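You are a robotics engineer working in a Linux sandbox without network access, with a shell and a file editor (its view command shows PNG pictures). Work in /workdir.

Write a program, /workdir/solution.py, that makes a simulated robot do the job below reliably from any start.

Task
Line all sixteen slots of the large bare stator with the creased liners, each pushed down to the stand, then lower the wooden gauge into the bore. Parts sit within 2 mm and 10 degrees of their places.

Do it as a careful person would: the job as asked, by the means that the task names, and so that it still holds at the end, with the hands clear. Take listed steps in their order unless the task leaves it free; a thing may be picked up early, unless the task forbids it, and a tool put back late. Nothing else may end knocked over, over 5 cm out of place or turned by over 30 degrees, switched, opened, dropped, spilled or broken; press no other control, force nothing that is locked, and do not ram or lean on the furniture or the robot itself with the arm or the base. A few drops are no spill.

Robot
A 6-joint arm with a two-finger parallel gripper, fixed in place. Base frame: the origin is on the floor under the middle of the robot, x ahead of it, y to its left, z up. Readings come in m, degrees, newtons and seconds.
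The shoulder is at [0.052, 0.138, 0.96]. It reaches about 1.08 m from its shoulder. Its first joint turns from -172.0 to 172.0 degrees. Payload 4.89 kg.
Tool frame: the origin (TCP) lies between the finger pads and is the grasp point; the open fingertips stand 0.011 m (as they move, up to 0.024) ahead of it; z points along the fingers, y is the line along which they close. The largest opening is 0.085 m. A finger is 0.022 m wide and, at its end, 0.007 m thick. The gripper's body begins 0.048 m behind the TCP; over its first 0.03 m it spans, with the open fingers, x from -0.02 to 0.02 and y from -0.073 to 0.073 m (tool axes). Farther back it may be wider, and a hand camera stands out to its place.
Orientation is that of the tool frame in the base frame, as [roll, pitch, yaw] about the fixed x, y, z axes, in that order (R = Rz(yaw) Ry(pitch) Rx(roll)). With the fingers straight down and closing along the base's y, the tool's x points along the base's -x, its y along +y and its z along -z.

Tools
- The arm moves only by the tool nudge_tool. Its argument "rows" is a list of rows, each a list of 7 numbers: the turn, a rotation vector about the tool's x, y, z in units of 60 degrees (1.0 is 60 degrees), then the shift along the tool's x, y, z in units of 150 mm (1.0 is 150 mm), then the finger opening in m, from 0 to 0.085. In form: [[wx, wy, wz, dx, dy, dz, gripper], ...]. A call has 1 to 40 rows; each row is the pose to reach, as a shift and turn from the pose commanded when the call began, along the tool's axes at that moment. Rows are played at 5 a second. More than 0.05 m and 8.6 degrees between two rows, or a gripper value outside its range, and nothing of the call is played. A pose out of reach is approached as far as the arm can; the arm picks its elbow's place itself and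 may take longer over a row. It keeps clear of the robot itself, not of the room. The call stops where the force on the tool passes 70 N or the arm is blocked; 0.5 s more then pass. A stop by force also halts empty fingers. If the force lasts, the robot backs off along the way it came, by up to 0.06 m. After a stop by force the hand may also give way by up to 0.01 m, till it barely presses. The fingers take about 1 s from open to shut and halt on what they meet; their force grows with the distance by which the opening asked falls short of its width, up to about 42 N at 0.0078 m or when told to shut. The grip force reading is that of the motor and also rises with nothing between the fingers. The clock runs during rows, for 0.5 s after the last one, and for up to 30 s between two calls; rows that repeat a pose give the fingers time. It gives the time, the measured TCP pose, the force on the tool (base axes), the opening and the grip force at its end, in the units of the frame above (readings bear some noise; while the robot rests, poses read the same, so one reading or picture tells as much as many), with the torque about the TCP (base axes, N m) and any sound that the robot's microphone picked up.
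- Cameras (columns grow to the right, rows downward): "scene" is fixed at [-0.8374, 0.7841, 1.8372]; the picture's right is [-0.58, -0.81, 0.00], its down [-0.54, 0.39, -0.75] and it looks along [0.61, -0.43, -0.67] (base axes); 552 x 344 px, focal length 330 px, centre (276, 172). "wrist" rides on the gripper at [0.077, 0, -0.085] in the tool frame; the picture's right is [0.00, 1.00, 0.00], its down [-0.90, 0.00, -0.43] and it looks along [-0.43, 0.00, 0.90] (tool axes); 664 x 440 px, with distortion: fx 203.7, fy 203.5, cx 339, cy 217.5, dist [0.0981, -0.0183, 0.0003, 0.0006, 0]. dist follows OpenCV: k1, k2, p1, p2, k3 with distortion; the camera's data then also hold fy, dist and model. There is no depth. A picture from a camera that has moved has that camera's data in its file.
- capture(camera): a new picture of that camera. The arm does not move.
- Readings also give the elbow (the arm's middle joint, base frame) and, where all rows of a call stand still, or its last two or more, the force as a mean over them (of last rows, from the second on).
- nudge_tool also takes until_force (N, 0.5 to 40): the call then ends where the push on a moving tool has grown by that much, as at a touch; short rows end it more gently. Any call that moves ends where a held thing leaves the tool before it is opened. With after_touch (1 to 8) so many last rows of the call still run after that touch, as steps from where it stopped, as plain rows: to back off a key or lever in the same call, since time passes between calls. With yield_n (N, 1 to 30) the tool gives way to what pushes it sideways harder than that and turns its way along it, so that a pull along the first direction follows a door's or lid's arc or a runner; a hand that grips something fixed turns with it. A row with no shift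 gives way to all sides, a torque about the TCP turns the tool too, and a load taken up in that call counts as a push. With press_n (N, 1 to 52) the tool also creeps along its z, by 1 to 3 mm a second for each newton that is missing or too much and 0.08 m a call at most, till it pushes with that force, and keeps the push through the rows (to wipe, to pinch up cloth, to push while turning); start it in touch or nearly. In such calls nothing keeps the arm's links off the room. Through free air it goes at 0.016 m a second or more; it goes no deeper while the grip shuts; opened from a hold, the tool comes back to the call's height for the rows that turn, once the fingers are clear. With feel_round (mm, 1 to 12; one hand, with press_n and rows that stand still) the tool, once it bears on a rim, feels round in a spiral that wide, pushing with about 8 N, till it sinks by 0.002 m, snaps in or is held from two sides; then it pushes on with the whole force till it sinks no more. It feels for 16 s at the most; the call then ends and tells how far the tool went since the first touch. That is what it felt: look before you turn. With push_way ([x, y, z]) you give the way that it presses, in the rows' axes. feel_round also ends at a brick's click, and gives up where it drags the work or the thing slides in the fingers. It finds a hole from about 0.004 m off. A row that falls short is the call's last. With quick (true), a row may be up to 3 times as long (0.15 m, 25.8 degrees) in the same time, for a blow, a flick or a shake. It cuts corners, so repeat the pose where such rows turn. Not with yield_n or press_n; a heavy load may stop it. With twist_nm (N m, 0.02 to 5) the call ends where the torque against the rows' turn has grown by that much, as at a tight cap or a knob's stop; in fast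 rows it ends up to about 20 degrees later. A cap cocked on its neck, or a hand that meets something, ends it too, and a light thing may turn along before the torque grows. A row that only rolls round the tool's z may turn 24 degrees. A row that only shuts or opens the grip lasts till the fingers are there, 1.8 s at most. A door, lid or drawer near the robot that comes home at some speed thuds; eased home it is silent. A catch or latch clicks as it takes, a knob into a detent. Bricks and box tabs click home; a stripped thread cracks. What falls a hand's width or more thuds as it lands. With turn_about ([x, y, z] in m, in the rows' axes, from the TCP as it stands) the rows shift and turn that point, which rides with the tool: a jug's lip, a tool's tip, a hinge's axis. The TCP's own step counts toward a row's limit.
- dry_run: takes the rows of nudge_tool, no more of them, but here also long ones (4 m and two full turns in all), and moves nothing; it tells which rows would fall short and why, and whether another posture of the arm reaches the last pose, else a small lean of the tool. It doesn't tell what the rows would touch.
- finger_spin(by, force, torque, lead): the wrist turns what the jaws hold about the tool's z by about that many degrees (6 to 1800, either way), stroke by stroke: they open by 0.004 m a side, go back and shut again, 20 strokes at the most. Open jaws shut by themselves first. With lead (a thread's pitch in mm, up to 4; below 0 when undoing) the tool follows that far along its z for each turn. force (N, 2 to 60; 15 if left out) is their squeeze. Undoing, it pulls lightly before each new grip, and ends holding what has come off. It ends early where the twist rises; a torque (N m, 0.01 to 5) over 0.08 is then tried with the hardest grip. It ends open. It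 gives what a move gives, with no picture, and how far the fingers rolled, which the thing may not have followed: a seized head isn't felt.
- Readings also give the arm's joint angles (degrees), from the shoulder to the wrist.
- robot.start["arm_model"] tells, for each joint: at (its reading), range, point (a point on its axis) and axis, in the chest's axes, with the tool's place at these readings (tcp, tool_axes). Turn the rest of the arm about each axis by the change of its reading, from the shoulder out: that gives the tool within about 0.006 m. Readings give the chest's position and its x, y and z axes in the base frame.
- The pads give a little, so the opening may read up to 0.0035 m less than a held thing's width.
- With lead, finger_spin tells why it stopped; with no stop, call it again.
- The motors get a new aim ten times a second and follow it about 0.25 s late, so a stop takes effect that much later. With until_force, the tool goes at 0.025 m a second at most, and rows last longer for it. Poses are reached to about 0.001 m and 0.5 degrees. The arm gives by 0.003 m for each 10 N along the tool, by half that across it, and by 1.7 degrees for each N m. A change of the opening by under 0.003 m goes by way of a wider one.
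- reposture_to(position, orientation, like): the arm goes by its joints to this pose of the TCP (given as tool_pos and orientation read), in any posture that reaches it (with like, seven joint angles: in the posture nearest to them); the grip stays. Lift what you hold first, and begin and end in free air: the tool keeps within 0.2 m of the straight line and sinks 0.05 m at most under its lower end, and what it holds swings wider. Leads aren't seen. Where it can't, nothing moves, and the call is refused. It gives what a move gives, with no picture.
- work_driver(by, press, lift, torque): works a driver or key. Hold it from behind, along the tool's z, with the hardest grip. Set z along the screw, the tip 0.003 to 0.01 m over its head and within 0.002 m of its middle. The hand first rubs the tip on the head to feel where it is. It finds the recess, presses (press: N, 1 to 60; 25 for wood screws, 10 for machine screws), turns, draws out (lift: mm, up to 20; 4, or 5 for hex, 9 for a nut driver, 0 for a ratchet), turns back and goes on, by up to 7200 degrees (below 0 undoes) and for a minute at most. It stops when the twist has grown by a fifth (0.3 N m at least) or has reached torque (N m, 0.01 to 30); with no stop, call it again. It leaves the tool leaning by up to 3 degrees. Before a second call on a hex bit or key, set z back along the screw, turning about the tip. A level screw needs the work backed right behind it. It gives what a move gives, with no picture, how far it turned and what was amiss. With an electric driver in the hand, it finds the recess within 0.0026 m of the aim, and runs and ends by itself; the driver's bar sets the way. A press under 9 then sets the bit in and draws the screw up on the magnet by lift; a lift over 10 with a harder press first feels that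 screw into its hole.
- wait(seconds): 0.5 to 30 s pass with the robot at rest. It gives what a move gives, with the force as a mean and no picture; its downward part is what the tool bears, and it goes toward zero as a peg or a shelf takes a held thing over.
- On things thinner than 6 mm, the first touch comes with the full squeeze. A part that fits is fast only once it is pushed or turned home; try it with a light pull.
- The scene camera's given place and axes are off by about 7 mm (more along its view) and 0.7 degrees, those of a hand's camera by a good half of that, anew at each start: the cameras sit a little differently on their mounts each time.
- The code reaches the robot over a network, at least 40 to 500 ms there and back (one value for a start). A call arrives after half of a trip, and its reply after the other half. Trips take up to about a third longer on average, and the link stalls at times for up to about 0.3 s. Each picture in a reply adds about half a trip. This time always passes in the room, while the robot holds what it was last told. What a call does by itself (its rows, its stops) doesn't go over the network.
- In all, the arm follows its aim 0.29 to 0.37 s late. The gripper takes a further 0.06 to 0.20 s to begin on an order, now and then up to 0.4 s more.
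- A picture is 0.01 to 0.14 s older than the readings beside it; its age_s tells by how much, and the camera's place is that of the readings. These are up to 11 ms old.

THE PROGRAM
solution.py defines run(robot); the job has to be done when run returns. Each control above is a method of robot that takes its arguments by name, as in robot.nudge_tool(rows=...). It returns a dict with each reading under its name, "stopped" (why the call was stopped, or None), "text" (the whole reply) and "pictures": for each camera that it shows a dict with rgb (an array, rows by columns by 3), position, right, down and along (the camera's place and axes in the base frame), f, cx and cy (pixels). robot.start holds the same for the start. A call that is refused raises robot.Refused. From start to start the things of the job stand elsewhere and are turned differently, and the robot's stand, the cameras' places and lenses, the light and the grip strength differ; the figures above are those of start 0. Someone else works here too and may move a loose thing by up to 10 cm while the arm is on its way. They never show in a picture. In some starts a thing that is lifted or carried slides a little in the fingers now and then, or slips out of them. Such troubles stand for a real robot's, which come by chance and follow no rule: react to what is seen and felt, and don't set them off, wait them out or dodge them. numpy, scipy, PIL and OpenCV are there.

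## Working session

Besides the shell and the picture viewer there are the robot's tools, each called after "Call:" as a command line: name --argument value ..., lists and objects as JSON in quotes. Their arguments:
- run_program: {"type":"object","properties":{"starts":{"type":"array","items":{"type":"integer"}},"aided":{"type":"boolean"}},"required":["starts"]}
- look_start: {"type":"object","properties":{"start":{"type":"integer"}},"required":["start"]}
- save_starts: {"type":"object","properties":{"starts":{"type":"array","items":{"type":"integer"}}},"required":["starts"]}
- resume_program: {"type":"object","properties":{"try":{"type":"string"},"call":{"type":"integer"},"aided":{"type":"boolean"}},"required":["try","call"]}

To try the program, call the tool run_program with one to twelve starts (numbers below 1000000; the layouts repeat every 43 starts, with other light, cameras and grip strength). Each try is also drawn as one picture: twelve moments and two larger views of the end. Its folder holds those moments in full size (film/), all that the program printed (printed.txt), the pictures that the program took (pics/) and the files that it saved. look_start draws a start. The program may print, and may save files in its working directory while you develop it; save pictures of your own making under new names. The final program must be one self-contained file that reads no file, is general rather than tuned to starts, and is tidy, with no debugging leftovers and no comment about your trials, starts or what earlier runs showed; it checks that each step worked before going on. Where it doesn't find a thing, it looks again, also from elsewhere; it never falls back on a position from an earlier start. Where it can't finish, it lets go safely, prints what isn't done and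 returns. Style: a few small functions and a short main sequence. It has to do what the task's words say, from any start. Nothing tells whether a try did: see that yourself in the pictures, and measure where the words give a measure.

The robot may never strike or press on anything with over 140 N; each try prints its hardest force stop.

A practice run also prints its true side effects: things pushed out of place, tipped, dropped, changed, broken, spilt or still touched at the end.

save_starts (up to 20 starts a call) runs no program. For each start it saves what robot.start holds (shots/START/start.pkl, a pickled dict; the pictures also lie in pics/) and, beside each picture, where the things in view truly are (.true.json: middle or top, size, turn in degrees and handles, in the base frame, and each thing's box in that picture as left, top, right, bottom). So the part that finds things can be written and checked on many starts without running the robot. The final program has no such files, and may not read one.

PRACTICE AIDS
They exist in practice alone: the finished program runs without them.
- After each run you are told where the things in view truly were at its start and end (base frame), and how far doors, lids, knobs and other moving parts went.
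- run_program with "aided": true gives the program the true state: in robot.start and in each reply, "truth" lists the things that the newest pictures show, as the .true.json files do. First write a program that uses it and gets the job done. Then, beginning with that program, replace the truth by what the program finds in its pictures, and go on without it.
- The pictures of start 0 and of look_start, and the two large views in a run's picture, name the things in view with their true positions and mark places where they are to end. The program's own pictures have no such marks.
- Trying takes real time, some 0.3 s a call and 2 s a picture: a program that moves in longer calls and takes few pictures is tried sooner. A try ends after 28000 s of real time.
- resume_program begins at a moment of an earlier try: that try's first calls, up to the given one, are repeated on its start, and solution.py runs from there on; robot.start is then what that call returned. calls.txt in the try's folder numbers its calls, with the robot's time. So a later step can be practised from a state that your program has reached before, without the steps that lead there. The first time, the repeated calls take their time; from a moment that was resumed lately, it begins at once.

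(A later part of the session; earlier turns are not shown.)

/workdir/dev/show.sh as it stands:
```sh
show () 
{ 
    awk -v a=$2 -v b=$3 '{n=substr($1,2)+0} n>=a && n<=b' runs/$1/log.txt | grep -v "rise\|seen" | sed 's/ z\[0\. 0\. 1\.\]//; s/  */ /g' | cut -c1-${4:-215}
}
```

Call:
run_program --starts '[178,181,185,186,188,189,197,201,203,208,209,211]'

```text
start 178: the program did not end by itself; ended at 148 s after 114 calls; force stops 0; side effects: none; picture: runs/033_start178/film.png
truly, at the start (base frame, m): creased slot liner middle [0.256, 0.779, 0.765], turned -130.0 degrees; creased slot liner middle [0.23, 0.52, 0.765], turned 146.0 degrees; creased slot liner middle [0.138, 0.738, 0.779], turned -125.0 degrees; creased slot liner middle [0.239, 0.62, 0.765], turned 51.0 degrees; creased slot liner middle [0.117, 0.833, 0.75], turned 44.0 degrees; creased slot liner middle [0.049, 0.702, 0.765], turned -53.0 degrees; creased slot liner middle [0.099, 0.669, 0.765], turned -171.0 degrees; creased slot liner middle [0.192, 0.711, 0.765], turned -43.0 degrees; creased slot liner middle [0.399, 0.354, 0.765], turned 147.0 degrees; creased slot liner middle [0.622, 0.58, 0.765], turned -114.0 degrees; creased slot liner middle [0.332, 0.417, 0.765], turned 135.0 degrees; creased slot liner middle [0.471, 0.78, 0.765], turned -69.0 degrees; creased slot liner middle [0.507, 0.493, 0.765], turned 102.0 degrees; creased slot liner middle [0.564, 0.479, 0.765], turned 87.0 degrees; creased slot liner middle [0.548, 0.534, 0.765], turned -33.0 degrees; creased slot liner middle [0.508, 0.596, 0.765], turned -19.0 degrees
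truly, at the end (base frame, m): creased slot liner middle [0.256, 0.779, 0.765], turned -130.0 degrees; creased slot liner middle [0.23, 0.52, 0.765], turned 146.0 degrees; creased slot liner middle [0.138, 0.738, 0.779], turned -125.0 degrees; creased slot liner middle [0.239, 0.62, 0.765], turned 51.0 degrees; creased slot liner middle [0.117, 0.833, 0.75], turned 44.0 degrees; creased slot liner middle [0.049, 0.702, 0.765], turned -53.0 degrees; creased slot liner middle [0.099, 0.669, 0.765], turned -171.0 degrees; creased slot liner middle [0.192, 0.711, 0.765], turned -43.0 degrees; creased slot liner middle [0.399, 0.354, 0.765], turned 147.0 degrees; creased slot liner middle [0.622, 0.58, 0.765], turned -114.0 degrees; creased slot liner middle [0.332, 0.417, 0.765], turned 135.0 degrees; creased slot liner middle [0.471, 0.78, 0.765], turned -69.0 degrees; creased slot liner middle [0.507, 0.493, 0.765], turned 102.0 degrees; creased slot liner middle [0.564, 0.479, 0.765], turned 87.0 degrees; creased slot liner middle [0.548, 0.534, 0.765], turned -33.0 degrees; creased slot liner middle [0.508, 0.596, 0.765], turned -19.0 degrees

start 181: the program did not end by itself; ended at 140 s after 114 calls; force stops 0; side effects: none; picture: runs/033_start181/film.png
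truly, at the start (base frame, m): creased slot liner middle [0.277, 0.703, 0.746], turned 38.0 degrees; creased slot liner middle [0.236, 0.746, 0.779], turned -125.0 degrees; creased slot liner middle [0.276, 0.551, 0.765], turned 42.0 degrees; creased slot liner middle [0.209, 0.724, 0.779], turned 144.0 degrees; creased slot liner middle [0.103, 0.748, 0.765], turned 30.0 degrees; creased slot liner middle [0.2, 0.667, 0.765], turned 44.0 degrees; creased slot liner middle [0.347, 0.84, 0.765], turned 17.0 degrees; creased slot liner middle [0.307, 0.641, 0.765], turned 161.0 degrees; creased slot liner middle [0.236, 0.641, 0.765], turned 168.0 degrees; creased slot liner middle [0.555, 0.465, 0.765], turned 150.0 degrees; creased slot liner middle [0.432, 0.491, 0.779], turned 67.0 degrees; creased slot liner middle [0.341, 0.489, 0.765], turned 116.0 degrees; creased slot liner middle [0.317, 0.54, 0.765], turned -140.0 degrees; creased slot liner middle [0.349, 0.619, 0.765], turned -38.0 degrees; creased slot liner middle [0.386, 0.43, 0.765], turned -47.0 degrees; creased slot liner middle [0.533, 0.637, 0.765], turned 143.0 degrees
truly, at the end (base frame, m): creased slot liner middle [0.277, 0.703, 0.746], turned 38.0 degrees; creased slot liner middle [0.236, 0.746, 0.779], turned -125.0 degrees; creased slot liner middle [0.276, 0.551, 0.765], turned 42.0 degrees; creased slot liner middle [0.209, 0.724, 0.779], turned 144.0 degrees; creased slot liner middle [0.103, 0.748, 0.765], turned 30.0 degrees; creased slot liner middle [0.2, 0.667, 0.765], turned 44.0 degrees; creased slot liner middle [0.347, 0.84, 0.765], turned 17.0 degrees; creased slot liner middle [0.307, 0.641, 0.765], turned 161.0 degrees; creased slot liner middle [0.236, 0.641, 0.765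], turned 168.0 degrees; creased slot liner middle [0.432, 0.491, 0.779], turned 67.0 degrees; creased slot liner middle [0.341, 0.489, 0.765], turned 116.0 degrees; creased slot liner middle [0.317, 0.54, 0.765], turned -140.0 degrees; creased slot liner middle [0.349, 0.619, 0.765], turned -38.0 degrees; creased slot liner middle [0.386, 0.43, 0.765], turned -47.0 degrees; wooden bore gauge middle [0.643, 0.625, 0.777], turned 145.0 degrees; liner rack middle [0.239, 0.776, 0.755], turned -45.0 degrees

start 185: the program did not end by itself; ended at 113 s after 114 calls; force stops 0; side effects: none; picture: runs/033_start185/film.png
truly, at the start (base frame, m): creased slot liner middle [0.599, 0.44, 0.765], turned -90.0 degrees; creased slot liner middle [0.619, 0.102, 0.765], turned 153.0 degrees; creased slot liner middle [0.691, 0.234, 0.765], turned -56.0 degrees; creased slot liner middle [0.634, 0.256, 0.765], turned -157.0 degrees; creased slot liner middle [0.647, 0.17, 0.765], turned -154.0 degrees; creased slot liner middle [0.788, 0.317, 0.765], turned 12.0 degrees; creased slot liner middle [0.583, 0.147, 0.765], turned 19.0 degrees; creased slot liner middle [0.602, 0.211, 0.765], turned 163.0 degrees; creased slot liner middle [0.707, -0.109, 0.765], turned 133.0 degrees; creased slot liner middle [0.624, 0.291, 0.765], turned 54.0 degrees; creased slot liner middle [0.971, -0.052, 0.765], turned -110.0 degrees; creased slot liner middle [0.588, -0.028, 0.765], turned 89.0 degrees; creased slot liner middle [0.629, -0.059, 0.765], turned -24.0 degrees; creased slot liner middle [0.696, 0.157, 0.765], turned 171.0 degrees; creased slot liner middle [0.656, 0.046, 0.779], turned -138.0 degrees; creased slot liner middle [0.705, -0.053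, 0.765], turned 81.0 degrees
truly, at the end (base frame, m): creased slot liner middle [0.599, 0.44, 0.765], turned -90.0 degrees; creased slot liner middle [0.619, 0.102, 0.765], turned 153.0 degrees; creased slot liner middle [0.691, 0.234, 0.765], turned -56.0 degrees; creased slot liner middle [0.634, 0.256, 0.765], turned -157.0 degrees; creased slot liner middle [0.647, 0.17, 0.765], turned -154.0 degrees; creased slot liner middle [0.788, 0.317, 0.765], turned 12.0 degrees; creased slot liner middle [0.583, 0.147, 0.765], turned 19.0 degrees; creased slot liner middle [0.602, 0.211, 0.765], turned 163.0 degrees; creased slot liner middle [0.624, 0.291, 0.765], turned 54.0 degrees; creased slot liner middle [0.971, -0.052, 0.765], turned -110.0 degrees; creased slot liner middle [0.588, -0.028, 0.765], turned 89.0 degrees; creased slot liner middle [0.629, -0.059, 0.765], turned -24.0 degrees; creased slot liner middle [0.696, 0.157, 0.765], turned 171.0 degrees; creased slot liner middle [0.656, 0.046, 0.779], turned -138.0 degrees; wooden bore gauge middle [0.889, 0.004, 0.777], turned -57.0 degrees; liner rack middle [0.759, 0.38, 0.755], turned -96.0 degrees

start 186: the program ran to its end; ended at 1032 s after 632 calls; force stops 0; side effects: none; picture: runs/033_start186/film.png
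truly, at the start (base frame, m): creased slot liner middle [0.243, 0.592, 0.765], turned 145.0 degrees; creased slot liner middle [0.302, 0.684, 0.765], turned 86.0 degrees; creased slot liner middle [0.335, 0.868, 0.765], turned -26.0 degrees; creased slot liner middle [0.172, 0.806, 0.765], turned -125.0 degrees; creased slot liner middle [0.313, 0.892, 0.765], turned -127.0 degrees; creased slot liner middle [0.295, 0.82, 0.779], turned -120.0 degrees; creased slot liner middle [0.15, 0.685, 0.765], turned -115.0 degrees; creased slot liner middle [0.198, 0.637, 0.765], turned 57.0 degrees; creased slot liner middle [0.653, 0.564, 0.765], turned -104.0 degrees; creased slot liner middle [0.493, 0.476, 0.779], turned -67.0 degrees; creased slot liner middle [0.453, 0.404, 0.746], turned 161.0 degrees; creased slot liner middle [0.561, 0.465, 0.765], turned 22.0 degrees; creased slot liner middle [0.586, 0.447, 0.765], turned 46.0 degrees; creased slot liner middle [0.572, 0.758, 0.765], turned -73.0 degrees; creased slot liner middle [0.361, 0.474, 0.765], turned 147.0 degrees; creased slot liner middle [0.41, 0.443, 0.765], turned -6.0 degrees
truly, at the end (base frame, m): creased slot liner middle [0.401, 0.677, 0.785], turned -133.0 degrees; creased slot liner middle [0.4, 0.756, 0.785], turned 135.0 degrees; creased slot liner middle [0.44, 0.773, 0.785], turned 90.0 degrees; creased slot liner middle [0.462, 0.769, 0.785], turned 67.0 degrees; creased slot liner middle [0.384, 0.716, 0.785], turned -179.0 degrees; creased slot liner middle [0.419, 0.768, 0.785], turned 112.0 degrees; creased slot liner middle [0.388, 0.738, 0.785], turned 157.0 degrees; creased slot liner middle [0.388, 0.695, 0.785], turned -157.0 degrees; creased slot liner middle [0.481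, 0.756, 0.785], turned 45.0 degrees; creased slot liner middle [0.48, 0.676, 0.785], turned -45.0 degrees; creased slot liner middle [0.441, 0.66, 0.785], turned -90.0 degrees; creased slot liner middle [0.493, 0.695, 0.785], turned -23.0 degrees; creased slot liner middle [0.497, 0.716, 0.785], turned 1.0 degrees; creased slot liner middle [0.493, 0.738, 0.785], turned 22.0 degrees; creased slot liner middle [0.419, 0.664, 0.785], turned -113.0 degrees; creased slot liner middle [0.462, 0.664, 0.785], turned -67.0 degrees
All sixteen slots are lined and the gauge is in the bore.

start 188: the program ran to its end; ended at 978 s after 562 calls; force stops 0; side effects: none; picture: runs/033_start188/film.png
truly, at the start (base frame, m): creased slot liner middle [0.278, 0.623, 0.765], turned -68.0 degrees; creased slot liner middle [0.36, 0.553, 0.765], turned -54.0 degrees; creased slot liner middle [0.332, 0.716, 0.779], turned 123.0 degrees; creased slot liner middle [0.386, 0.854, 0.765], turned -4.0 degrees; creased slot liner middle [0.318, 0.597, 0.765], turned 32.0 degrees; creased slot liner middle [0.383, 0.497, 0.765], turned -147.0 degrees; creased slot liner middle [0.285, 0.704, 0.779], turned -109.0 degrees; creased slot liner middle [0.193, 0.632, 0.765], turned 40.0 degrees; creased slot liner middle [0.271, 0.551, 0.765], turned -13.0 degrees; creased slot liner middle [0.395, 0.595, 0.765], turned 136.0 degrees; creased slot liner middle [0.549, 0.391, 0.765], turned -121.0 degrees; creased slot liner middle [0.431, 0.434, 0.765], turned 154.0 degrees; creased slot liner middle [0.328, 0.523, 0.765], turned -39.0 degrees; creased slot liner middle [0.612, 0.525, 0.779], turned 15.0 degrees; creased slot liner middle [0.44, 0.505, 0.765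], turned 78.0 degrees; wooden bore gauge middle [0.675, 0.586, 0.777], turned 132.0 degrees
truly, at the end (base frame, m): creased slot liner middle [0.419, 0.681, 0.785], turned 179.0 degrees; creased slot liner middle [0.528, 0.659, 0.785], turned -22.0 degrees; creased slot liner middle [0.498, 0.733, 0.785], turned 66.0 degrees; creased slot liner middle [0.476, 0.737, 0.785], turned 91.0 degrees; creased slot liner middle [0.424, 0.703, 0.785], turned 156.0 degrees; creased slot liner middle [0.454, 0.733, 0.785], turned 111.0 degrees; creased slot liner middle [0.454, 0.629, 0.785], turned -112.0 degrees; creased slot liner middle [0.516, 0.721, 0.785], turned 45.0 degrees; creased slot liner middle [0.424, 0.659, 0.785], turned -158.0 degrees; creased slot liner middle [0.436, 0.641, 0.785], turned -135.0 degrees; creased slot liner middle [0.436, 0.721, 0.785], turned 136.0 degrees; creased slot liner middle [0.516, 0.641, 0.785], turned -44.0 degrees; creased slot liner middle [0.476, 0.624, 0.785], turned -91.0 degrees; creased slot liner middle [0.497, 0.629, 0.785], turned -67.0 degrees; creased slot liner middle [0.528, 0.702, 0.785], turned 22.0 degrees; creased slot liner middle [0.532, 0.681, 0.785], turned -2.0 degrees
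All sixteen slots are lined and the gauge is in the bore.

start 189: the program ran to its end; ended at 1155 s after 661 calls; force stops 0; side effects: none; picture: runs/033_start189/film.png
truly, at the start (base frame, m): creased slot liner middle [0.518, -0.113, 0.765], turned -10.0 degrees; creased slot liner middle [0.504, 0.087, 0.765], turned -103.0 degrees; creased slot liner middle [0.723, 0.139, 0.746], turned 93.0 degrees; creased slot liner middle [0.766, 0.021, 0.765], turned 50.0 degrees; creased slot liner middle [0.557, -0.108, 0.765], turned 117.0 degrees; creased slot liner middle [0.596, -0.063, 0.765], turned -27.0 degrees; creased slot liner middle [0.804, 0.01, 0.765], turned -175.0 degrees; creased slot liner middle [0.793, 0.096, 0.765], turned 131.0 degrees; creased slot liner middle [0.6, -0.407, 0.765], turned 38.0 degrees; creased slot liner middle [0.57, -0.189, 0.765], turned -126.0 degrees; creased slot liner middle [0.618, -0.261, 0.779], turned 78.0 degrees; creased slot liner middle [0.548, -0.353, 0.779], turned -145.0 degrees; creased slot liner middle [0.847, -0.363, 0.765], turned 24.0 degrees; creased slot liner middle [0.797, -0.375, 0.765], turned -99.0 degrees; creased slot liner middle [0.503, -0.225, 0.765], turned -68.0 degrees; creased slot liner middle [0.579, -0.262, 0.779], turned 91.0 degrees
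truly, at the end (base frame, m): creased slot liner middle [0.662, -0.105, 0.785], turned 180.0 degrees; creased slot liner middle [0.696, -0.053, 0.785], turned 113.0 degrees; creased slot liner middle [0.666, -0.083, 0.785], turned 156.0 degrees; creased slot liner middle [0.774, -0.105, 0.785], turned 1.0 degrees; creased slot liner middle [0.718, -0.048, 0.785], turned 89.0 degrees; creased slot liner middle [0.74, -0.052, 0.785], turned 68.0 degrees; creased slot liner middle [0.77, -0.083, 0.785], turned 22.0 degrees; creased slot liner middle [0.758, -0.065, 0.785], turned 45.0 degrees; creased slot liner middle [0.74, -0.157, 0.785], turned -70.0 degrees; creased slot liner middle [0.678, -0.145, 0.785], turned -133.0 degrees; creased slot liner middle [0.77, -0.126, 0.785], turned -22.0 degrees; creased slot liner middle [0.718, -0.161, 0.785], turned -89.0 degrees; creased slot liner middle [0.678, -0.065, 0.785], turned 135.0 degrees; creased slot liner middle [0.758, -0.144, 0.785], turned -45.0 degrees; creased slot liner middle [0.666, -0.126, 0.785], turned -156.0 degrees; creased slot liner middle [0.697, -0.157, 0.785], turned -112.0 degrees
Looking again: 1 of the slots could not be lined.
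All sixteen slots are lined and the gauge is in the bore.

start 197: the program ran to its end; ended at 1083 s after 637 calls; force stops 0; side effects: none; picture: runs/033_start197/film.png
truly, at the start (base frame, m): creased slot liner middle [0.098, 0.59, 0.779], turned 41.0 degrees; creased slot liner middle [0.213, 0.48, 0.765], turned -26.0 degrees; creased slot liner middle [0.237, 0.559, 0.765], turned 39.0 degrees; creased slot liner middle [0.291, 0.735, 0.765], turned 134.0 degrees; creased slot liner middle [0.359, 0.77, 0.765], turned -7.0 degrees; creased slot liner middle [0.125, 0.649, 0.779], turned -120.0 degrees; creased slot liner middle [0.179, 0.515, 0.765], turned 4.0 degrees; creased slot liner middle [0.156, 0.62, 0.779], turned -77.0 degrees; creased slot liner middle [0.592, 0.431, 0.765], turned 179.0 degrees; creased slot liner middle [0.289, 0.444, 0.765], turned -100.0 degrees; creased slot liner middle [0.551, 0.347, 0.765], turned 179.0 degrees; creased slot liner middle [0.506, 0.319, 0.765], turned 101.0 degrees; creased slot liner middle [0.564, 0.384, 0.765], turned 93.0 degrees; creased slot liner middle [0.34, 0.423, 0.765], turned -71.0 degrees; creased slot liner middle [0.277, 0.535, 0.765], turned -119.0 degrees; creased slot liner middle [0.379, 0.378, 0.779], turned 6.0 degrees
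truly, at the end (base frame, m): creased slot liner middle [0.349, 0.61, 0.785], turned 179.0 degrees; creased slot liner middle [0.384, 0.558, 0.785], turned -112.0 degrees; creased slot liner middle [0.353, 0.632, 0.785], turned 158.0 degrees; creased slot liner middle [0.384, 0.662, 0.785], turned 112.0 degrees; creased slot liner middle [0.405, 0.667, 0.785], turned 90.0 degrees; creased slot liner middle [0.427, 0.662, 0.785], turned 68.0 degrees; creased slot liner middle [0.365, 0.57, 0.785], turned -136.0 degrees; creased slot liner middle [0.365, 0.65, 0.785], turned 136.0 degrees; creased slot liner middle [0.458, 0.632, 0.785], turned 21.0 degrees; creased slot liner middle [0.427, 0.558, 0.785], turned -68.0 degrees; creased slot liner middle [0.461, 0.61, 0.785], turned 0.0 degrees; creased slot liner middle [0.457, 0.589, 0.785], turned -21.0 degrees; creased slot liner middle [0.445, 0.65, 0.785], turned 45.0 degrees; creased slot liner middle [0.445, 0.57, 0.785], turned -44.0 degrees; creased slot liner middle [0.353, 0.589, 0.785], turned -157.0 degrees; creased slot liner middle [0.405, 0.554, 0.785], turned -90.0 degrees
Looking again: something slipped out of the fingers.
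All sixteen slots are lined and the gauge is in the bore.

start 201: the program ran to its end; ended at 919 s after 535 calls; force stops 0; side effects: none; picture: runs/033_start201/film.png
truly, at the start (base frame, m): creased slot liner middle [0.243, 0.836, 0.779], turned -51.0 degrees; creased slot liner middle [0.353, 0.916, 0.765], turned 68.0 degrees; creased slot liner middle [0.418, 0.631, 0.765], turned 28.0 degrees; creased slot liner middle [0.389, 0.864, 0.765], turned -27.0 degrees; creased slot liner middle [0.313, 0.837, 0.779], turned -142.0 degrees; creased slot liner middle [0.44, 0.889, 0.765], turned -81.0 degrees; creased slot liner middle [0.314, 0.743, 0.765], turned 63.0 degrees; creased slot liner middle [0.203, 0.713, 0.765], turned 113.0 degrees; creased slot liner middle [0.312, 0.638, 0.765], turned 18.0 degrees; creased slot liner middle [0.624, 0.501, 0.765], turned -176.0 degrees; creased slot liner middle [0.238, 0.661, 0.765], turned -153.0 degrees; creased slot liner middle [0.489, 0.427, 0.765], turned 59.0 degrees; creased slot liner middle [0.368, 0.614, 0.765], turned 23.0 degrees; creased slot liner middle [0.451, 0.575, 0.765], turned 173.0 degrees; creased slot liner middle [0.588, 0.651, 0.779], turned 147.0 degrees; creased slot liner middle [0.388, 0.556, 0.765], turned -115.0 degrees
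truly, at the end (base frame, m): creased slot liner middle [0.423, 0.773, 0.785], turned 157.0 degrees; creased slot liner middle [0.476, 0.808, 0.785], turned 92.0 degrees; creased slot liner middle [0.454, 0.699, 0.785], turned -113.0 degrees; creased slot liner middle [0.532, 0.752, 0.785], turned 1.0 degrees; creased slot liner middle [0.454, 0.804, 0.785], turned 111.0 degrees; creased slot liner middle [0.528, 0.773, 0.785], turned 22.0 degrees; creased slot liner middle [0.436, 0.791, 0.785], turned 136.0 degrees; creased slot liner middle [0.42, 0.752, 0.785], turned 180.0 degrees; creased slot liner middle [0.424, 0.73, 0.785], turned -158.0 degrees; creased slot liner middle [0.516, 0.712, 0.785], turned -45.0 degrees; creased slot liner middle [0.476, 0.695, 0.785], turned -90.0 degrees; creased slot liner middle [0.497, 0.804, 0.785], turned 68.0 degrees; creased slot liner middle [0.436, 0.712, 0.785], turned -136.0 degrees; creased slot liner middle [0.497, 0.699, 0.785], turned -67.0 degrees; creased slot liner middle [0.528, 0.73, 0.785], turned -23.0 degrees; creased slot liner middle [0.516, 0.792, 0.785], turned 45.0 degrees
All sixteen slots are lined and the gauge is in the bore.

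start 203: the program did not end by itself; ended at 121 s after 114 calls; force stops 0; side effects: none; picture: runs/033_start203/film.png
truly, at the start (base frame, m): creased slot liner middle [0.24, 0.587, 0.765], turned 175.0 degrees; creased slot liner middle [0.322, 0.516, 0.765], turned 44.0 degrees; creased slot liner middle [0.349, 0.608, 0.765], turned -139.0 degrees; creased slot liner middle [0.115, 0.752, 0.779], turned 84.0 degrees; creased slot liner middle [0.121, 0.828, 0.765], turned -4.0 degrees; creased slot liner middle [0.166, 0.827, 0.779], turned -116.0 degrees; creased slot liner middle [0.282, 0.6, 0.765], turned 109.0 degrees; creased slot liner middle [0.562, 0.479, 0.765], turned 61.0 degrees; creased slot liner middle [0.372, 0.455, 0.765], turned -120.0 degrees; creased slot liner middle [0.453, 0.6, 0.765], turned 148.0 degrees; creased slot liner middle [0.412, 0.913, 0.765], turned -107.0 degrees; creased slot liner middle [0.569, 0.745, 0.765], turned 104.0 degrees; creased slot liner middle [0.498, 0.541, 0.779], turned -47.0 degrees; creased slot liner middle [0.293, 0.649, 0.765], turned -15.0 degrees; creased slot liner middle [0.228, 0.696, 0.765], turned -38.0 degrees; wooden bore gauge middle [0.613, 0.651, 0.777], turned 113.0 degrees
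truly, at the end (base frame, m): creased slot liner middle [0.24, 0.587, 0.765], turned 175.0 degrees; creased slot liner middle [0.322, 0.516, 0.765], turned 44.0 degrees; creased slot liner middle [0.349, 0.608, 0.765], turned -139.0 degrees; creased slot liner middle [0.115, 0.752, 0.779], turned 84.0 degrees; creased slot liner middle [0.121, 0.828, 0.765], turned -4.0 degrees; creased slot liner middle [0.166, 0.827, 0.779], turned -116.0 degrees; creased slot liner middle [0.282, 0.6, 0.765], turned 109.0 degrees; creased slot liner middle [0.152, 0.767, 0.779], turned 154.0 degrees; creased slot liner middle [0.372, 0.455, 0.765], turned -120.0 degrees; creased slot liner middle [0.453, 0.6, 0.765], turned 148.0 degrees; creased slot liner middle [0.412, 0.913, 0.765], turned -107.0 degrees; creased slot liner middle [0.569, 0.745, 0.765], turned 104.0 degrees; creased slot liner middle [0.293, 0.649, 0.765], turned -15.0 degrees; creased slot liner middle [0.228, 0.696, 0.765], turned -38.0 degrees; wooden bore gauge middle [0.613, 0.651, 0.777], turned 113.0 degrees; liner rack middle [0.195, 0.797, 0.755], turned -45.0 degrees

start 208: the program ran to its end; ended at 921 s after 538 calls; force stops 0; side effects: none; picture: runs/033_start208/film.png
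truly, at the start (base frame, m): creased slot liner middle [0.281, 0.938, 0.765], turned 151.0 degrees; creased slot liner middle [0.185, 0.958, 0.765], turned 125.0 degrees; creased slot liner middle [0.209, 0.605, 0.765], turned 177.0 degrees; creased slot liner middle [0.226, 0.896, 0.765], turned 90.0 degrees; creased slot liner middle [0.0, 0.758, 0.765], turned -148.0 degrees; creased slot liner middle [0.09, 0.818, 0.779], turned -30.0 degrees; creased slot liner middle [0.179, 0.709, 0.765], turned -136.0 degrees; creased slot liner middle [0.102, 0.876, 0.765], turned 132.0 degrees; creased slot liner middle [0.295, 0.627, 0.765], turned -145.0 degrees; creased slot liner middle [0.398, 0.424, 0.765], turned 68.0 degrees; creased slot liner middle [0.201, 0.56, 0.765], turned -40.0 degrees; creased slot liner middle [0.458, 0.709, 0.765], turned -106.0 degrees; creased slot liner middle [0.362, 0.581, 0.779], turned 121.0 degrees; creased slot liner middle [0.542, 0.567, 0.765], turned -50.0 degrees; creased slot liner middle [0.349, 0.462, 0.765], turned -80.0 degrees; creased slot liner middle [0.458, 0.51, 0.765], turned -140.0 degrees
truly, at the end (base frame, m): creased slot liner middle [0.334, 0.808, 0.785], turned 92.0 degrees; creased slot liner middle [0.313, 0.804, 0.785], turned 112.0 degrees; creased slot liner middle [0.295, 0.712, 0.785], turned -135.0 degrees; creased slot liner middle [0.356, 0.804, 0.785], turned 68.0 degrees; creased slot liner middle [0.278, 0.752, 0.785], turned -180.0 degrees; creased slot liner middle [0.282, 0.773, 0.785], turned 158.0 degrees; creased slot liner middle [0.283, 0.73, 0.785], turned -157.0 degrees; creased slot liner middle [0.295, 0.792, 0.785], turned 136.0 degrees; creased slot liner middle [0.391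, 0.752, 0.785], turned -1.0 degrees; creased slot liner middle [0.335, 0.695, 0.785], turned -89.0 degrees; creased slot liner middle [0.313, 0.699, 0.785], turned -113.0 degrees; creased slot liner middle [0.374, 0.791, 0.785], turned 45.0 degrees; creased slot liner middle [0.387, 0.73, 0.785], turned -22.0 degrees; creased slot liner middle [0.387, 0.773, 0.785], turned 22.0 degrees; creased slot liner middle [0.356, 0.7, 0.785], turned -65.0 degrees; creased slot liner middle [0.375, 0.712, 0.785], turned -45.0 degrees
All sixteen slots are lined and the gauge is in the bore.

start 209: the program ran to its end; ended at 1118 s after 565 calls; force stops 0; side effects: none; picture: runs/033_start209/film.png
truly, at the start (base frame, m): creased slot liner middle [0.248, 0.924, 0.765], turned -80.0 degrees; creased slot liner middle [0.098, 0.74, 0.765], turned 18.0 degrees; creased slot liner middle [0.228, 0.658, 0.765], turned -134.0 degrees; creased slot liner middle [0.232, 0.763, 0.765], turned 108.0 degrees; creased slot liner middle [0.17, 0.656, 0.765], turned -8.0 degrees; creased slot liner middle [0.315, 0.888, 0.765], turned -116.0 degrees; creased slot liner middle [0.264, 0.723, 0.765], turned -62.0 degrees; creased slot liner middle [0.538, 0.464, 0.765], turned -126.0 degrees; creased slot liner middle [0.426, 0.399, 0.765], turned -42.0 degrees; creased slot liner middle [0.235, 0.609, 0.765], turned -77.0 degrees; creased slot liner middle [0.569, 0.522, 0.765], turned 64.0 degrees; creased slot liner middle [0.53, 0.668, 0.746], turned -175.0 degrees; creased slot liner middle [0.443, 0.512, 0.779], turned 20.0 degrees; creased slot liner middle [0.674, 0.646, 0.765], turned -84.0 degrees; creased slot liner middle [0.32, 0.63, 0.765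], turned 119.0 degrees; wooden bore gauge middle [0.596, 0.674, 0.777], turned 135.0 degrees
truly, at the end (base frame, m): creased slot liner middle [0.445, 0.791, 0.785], turned 44.0 degrees; creased slot liner middle [0.349, 0.751, 0.785], turned 180.0 degrees; creased slot liner middle [0.365, 0.792, 0.785], turned 134.0 degrees; creased slot liner middle [0.353, 0.73, 0.785], turned -157.0 degrees; creased slot liner middle [0.383, 0.804, 0.785], turned 112.0 degrees; creased slot liner middle [0.365, 0.712, 0.785], turned -135.0 degrees; creased slot liner middle [0.405, 0.808, 0.785], turned 90.0 degrees; creased slot liner middle [0.427, 0.804, 0.785], turned 70.0 degrees; creased slot liner middle [0.457, 0.73, 0.785], turned -22.0 degrees; creased slot liner middle [0.427, 0.699, 0.785], turned -68.0 degrees; creased slot liner middle [0.383, 0.7, 0.785], turned -113.0 degrees; creased slot liner middle [0.462, 0.752, 0.785], turned 1.0 degrees; creased slot liner middle [0.405, 0.695, 0.785], turned -89.0 degrees; creased slot liner middle [0.445, 0.712, 0.785], turned -45.0 degrees; creased slot liner middle [0.458, 0.773, 0.785], turned 23.0 degrees; creased slot liner middle [0.353, 0.773, 0.785], turned 157.0 degrees
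All sixteen slots are lined and the gauge is in the bore.

start 211: the program ran to its end; ended at 1255 s after 749 calls; force stops 0; side effects: none; picture: runs/033_start211/film.png
truly, at the start (base frame, m): creased slot liner middle [0.221, 0.891, 0.75], turned 144.0 degrees; creased slot liner middle [0.277, 0.898, 0.765], turned 82.0 degrees; creased slot liner middle [0.216, 0.923, 0.765], turned 103.0 degrees; creased slot liner middle [0.261, 0.623, 0.765], turned -131.0 degrees; creased slot liner middle [0.239, 0.842, 0.765], turned -89.0 degrees; creased slot liner middle [0.218, 0.597, 0.765], turned 130.0 degrees; creased slot liner middle [0.391, 0.863, 0.765], turned -31.0 degrees; creased slot liner middle [0.113, 0.849, 0.779], turned 78.0 degrees; creased slot liner middle [0.268, 0.531, 0.765], turned -20.0 degrees; creased slot liner middle [0.278, 0.599, 0.765], turned -150.0 degrees; creased slot liner middle [0.24, 0.673, 0.765], turned 147.0 degrees; creased slot liner middle [0.492, 0.486, 0.765], turned -176.0 degrees; creased slot liner middle [0.384, 0.558, 0.779], turned 129.0 degrees; creased slot liner middle [0.599, 0.652, 0.765], turned -58.0 degrees; creased slot liner middle [0.442, 0.539, 0.779], turned -85.0 degrees; wooden bore gauge middle [0.502, 0.685, 0.777], turned -35.0 degrees
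truly, at the end (base frame, m): creased slot liner middle [0.335, 0.695, 0.785], turned -91.0 degrees; creased slot liner middle [0.335, 0.808, 0.785], turned 90.0 degrees; creased slot liner middle [0.313, 0.804, 0.785], turned 113.0 degrees; creased slot liner middle [0.282, 0.73, 0.785], turned -157.0 degrees; creased slot liner middle [0.295, 0.792, 0.785], turned 134.0 degrees; creased slot liner middle [0.294, 0.712, 0.785], turned -135.0 degrees; creased slot liner middle [0.356, 0.804, 0.785], turned 67.0 degrees; creased slot liner middle [0.282, 0.773, 0.785], turned 157.0 degrees; creased slot liner middle [0.356, 0.7, 0.785], turned -67.0 degrees; creased slot liner middle [0.313, 0.699, 0.785], turned -112.0 degrees; creased slot liner middle [0.374, 0.792, 0.785], turned 47.0 degrees; creased slot liner middle [0.278, 0.752, 0.785], turned 179.0 degrees; creased slot liner middle [0.375, 0.712, 0.785], turned -45.0 degrees; creased slot liner middle [0.387, 0.73, 0.785], turned -23.0 degrees; creased slot liner middle [0.387, 0.773, 0.785], turned 23.0 degrees; creased slot liner middle [0.391, 0.752, 0.785], turned 0.0 degrees
Looking again: a liner had to be pushed into the open.
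All sixteen slots are lined and the gauge is in the bore.
```

```bash
cd /workdir; . dev/show.sh; show 033_start186 114 200 200 | grep -v hover; echo; show 033_start211 262 335 200 | grep -v hover
```

```text
c114 p56 SURVEY 16 0
c114 p56 job <[313. 891.6 766.8] x[-0.64 -0.77 0. ]> cost 1.165 kind None tool <[316. 887.6 800.3] z[-0.12 0.17 -0.98] x[ 0.56 -0.8 -0.21]>
c119 p58 closer 0.666 <[-0.2 0.1 -0. ] x[ 1. -0.02 0. ]>
c119 p58 rim <[313. 891.6 765.2] x[-0.64 -0.77 0. ]>
c126 p58 pick [-0.84 1.21 0.16] width 19.400 19.338 40.800 <[ 2.8 0.2 33.4] z[-0.21 0. -0.98] x[ 0.26 0.96 -0.05]>
c130 p59 in hand 0.563 moved 4.191 [-0.09 -0.24 0. ] [ 0.54 4.19 -2.38] w 19.400 <[ 4.1 0.2 33.2] z[-0.28 0. -0.96] x[ 0.25 0.96 -0.07]>
c133 p59 insert [0. 0.] [ 0.24 -0.12 -0.32] 19.900 [0.300 -0.400 3.000]
c135 p60 in hand 0.557 moved 1.899 [ 0.08 -0.01 0. ] [ 0.09 -2.71 0.3 ] w 19.400 <[ 2.1 0.2 32.9] z[-0.28 0. -0.96] x[ 0.25 0.96 -0.07]>
c140 p60 insert [0. 0.] [-0.16 -0.52 0.33] 19.040 [0.400 0.000 0.500]
c142 p61 in hand 0.565 moved 6.294 [ 2.14 -0.11 0. ] [ 0.4 4.15 -0.06] w 19.400 <[ 5.7 0.2 33. ] z[-0.35 0. -0.94] x[ 0.25 0.96 -0.09]>
c144 p61 insert [1.4 0. ] [ 0.65 1.24 -0.49] 19.076 [-0.100 -0.400 3.900]
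c146 p62 in hand 0.566 moved 2.367 [-0.02 -0.25 0. ] [ 0.55 3.3 -0.06] w 19.400 <[ 8. 0.2 33. ] z[-0.35 0. -0.94] x[ 0.25 0.96 -0.09]>
c152 p62 wedged 1.196 -0.001
c154 p62 wedged 1.196 -0.021
c156 p62 wedged 1.196 -0.029
c158 p62 wedged 1.196 -0.003
c160 p62 wedged 1.396 0.028
c161 p62 insert [-1.4 0. ] [ 0.33 -0.57 -0.92] 20.854 [0.000 -0.400 0.600]
c163 p63 in hand 0.610 moved 0.000 [-1.23 -0.5 0. ] [-0.17 0.53 1.31] w 19.400 <[ 7.6 0.2 31.7] z[-0.35 0. -0.94] x[ 0.25 0.96 -0.09]>
c165 p63 insert [0. 1.4] [ 1.48 -0.32 0.49] 18.974 [-0.400 0.100 0.400]
c167 p64 in hand 0.597 moved 2.151 [-1.94 -0.47 0. ] [ 0.39 -0.3 1.86] w 19.400 <[ 5.6 0.2 32.1] z[-0.35 0. -0.94] x[ 0.25 0.96 -0.09]>
c170 p64 insert [ 0. -1.4] [-1.25 0.13 0.45] 18.705 [0.000 -0.600 0.000]
c172 p65 in hand 0.617 moved 0.000 [-0.03 -0.43 0. ] [ 0.18 -1.24 2.11] w 19.400 <[ 5.7 0.2 32.5] z[-0.35 0. -0.94] x[ 0.25 0.96 -0.09]>
c174 p66 in hand 0.509 moved 5.387 [-1.1 -0.27 0. ] [ 0.21 -5.39 0.95] w 19.400 <[ 4.1 0.2 33. ] z[-0.26 0. -0.97] x[ 0.25 0.96 -0.07]>
c176 p66 put 0.670 <[323.7 599.6 764.7] x[-0.97 0.26 0. ]> tool <[321.6 595.5 797.6] z[ 0.13 0.22 -0.97] x[-0.49 -0.83 -0.26]> -5.784
c183 p68 stood 0.716 <[-1.3 -3.3 0.7] x[ 1. -0.04 0. ]>
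c183 p68 job <[572.5 758.3 765.9] x[ 0.32 -0.95 0. ]> cost 1.180 kind None tool <[568.2 755.7 799.4] z[ 0.17 0.12 -0.98] x[-0.81 -0.54 -0.21]>
c188 p70 closer 0.599 <[ 0. -0.2 -0.7] x[1. 0.06 0. ]>
c188 p70 rim <[572.2 757.9 764. ] x[ 0.38 -0.92 0. ]>
c194 p70 pick [-0.53 -0.59 0.19] width 19.500 19.338 40.800 <[ 2.5 -0.2 33.4] z[-0.2 -0. -0.98] x[ 0.25 -0.97 -0.05]>
c198 p71 in hand 0.720 moved 0.000 [-0.7 0.4 0. ] [ 0.2 1.29 -1.66] w 19.500 <[ 2.5 -0.2 33.4] z[-0.2 -0. -0.98] x[ 0.25 -0.97 -0.05]>

c263 p74 insert [0. 0.] [ 0.69 -0.09 -21.99] 22.000 [-0.200 -0.400 0.200]
c267 p74 push True -0.204
c268 p74 LINED 5 6
c268 p74 job <[598.7 652.8 765.5] x[ 0.52 -0.86 0. ]> cost 0.052 kind None tool <[598.7 652.8 799.5] z[-0. 0. -1.] x[-0.86 -0.52 0. ]>
c274 p76 closer 0.703 <[0.5 0.1 0. ] x[1. 0.01 0. ]>
c274 p76 rim <[598.9 652.7 764.1] x[ 0.54 -0.84 0. ]>
c280 p76 pick [ 0.81 1.16 -0.1 ] width 19.700 19.500 38.900 <[-0.9 -0. 34.1] z[ 0. 0. -1.] x[-0. -1. -0.]>
c283 p77 in hand 0.670 moved 1.799 [-2.66 -0.42 0. ] [0.5 1.12 2.36] w 19.700 <[-2.7 -0. 34.1] z[ 0. 0. -1.] x[-0. -1. -0.]>
c289 p77 wedged 2.904 0.029
c291 p77 wedged 3.004 -0.011
c293 p77 wedged 3.004 -0.022
c295 p77 wedged 3.004 -0.011
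c297 p77 wedged 3.004 -0.002
c298 p77 insert [0. 0.] [ 0.71 0.16 -3. ] 22.000 [-0.300 0.300 0.800]
c300 p78 in hand 0.697 moved 0.000 [-0.93 -0.76 0. ] [-0.04 2. -0.67] w 19.700 <[-2.7 -0. 34.1] z[ 0. 0. -1.] x[-0. -1. -0.]>
c303 p78 wedged 3.104 0.027
c305 p78 wedged 3.104 0.007
c307 p78 wedged 3.104 0.019
c309 p78 wedged 3.104 -0.040
c311 p78 wedged 3.204 0.018
c312 p78 insert [0. 0.] [-0.19 0.39 -3.11] 22.000 [-0.600 0.100 0.300]
c314 p79 in hand 0.719 moved 0.000 [-0.49 -0.33 0. ] [-0.25 2.17 -0.39] w 19.700 <[-2.7 -0. 34.1] z[ 0. 0. -1.] x[-0. -1. -0.]>
c318 p79 wedged 2.909 -0.012
c320 p79 wedged 2.909 0.009
c322 p79 wedged 2.809 0.021
c324 p79 wedged 3.009 -0.002
c326 p79 wedged 3.009 -0.020
c327 p79 insert [1.4 0. ] [ 2.12 -0.33 -2.9 ] 22.000 [0.100 -0.100 0.000]
c329 p80 in hand 0.652 moved 2.240 [ 1.41 -0.16 0. ] [0.69 1.16 1.91] w 19.700 <[-0.4 -0. 31.2] z[ 0. 0. -1.] x[-0. -1. -0.]>
c334 p80 insert [-1.4 0. ] [-0.37 1.23 -0.69] 20.128 [-0.100 -0.600 0.400]
```

```bash
cd /workdir; ls; ls dev; wc -l dev/src/*; free -m
```

```text
dev
pics
runs
shots
solution.py
src
start0
base.py
bore.py
build.sh
calib0.py
chk.py
close1.py
close2.py
det1.py
det10.py
det11.py
det2.py
det3.py
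det4.py
det5.py
det6.py
det7.py
det8.py
det9.py
exp1.py
exp2.py
exp3.py
exp4.py
exp5.py
exp6.py
exp7.py
exp8.py
exp_head.py
final.py
g1.py
g2.py
g3.py
g4.py
hand1.py
hand2.py
hand3.py
hand4.py
hand5.py
k2.py
k21.py
k46.py
k69.py
kin.py
lfit.py
logger.py
map1.py
mem.py
mem2.py
mk.py
old_act.py
probe.py
ring.py
sec1.py
sec2.py
seen1.py
short.sh
show.py
show.sh
sim1.py
sim2.py
sim3.py
sim4.py
slot1.py
slot2.py
slot3.py
src_032
st1.py
st2.py
stat.py
sub.py
sw.py
topview.py
tri.py
util.py
v.py
               total        used        free      shared  buff/cache   available
Mem:            3984         347        3276          13         604        3636
Swap:              0           0           0wc: 'dev/src/*': No such file or directory
```

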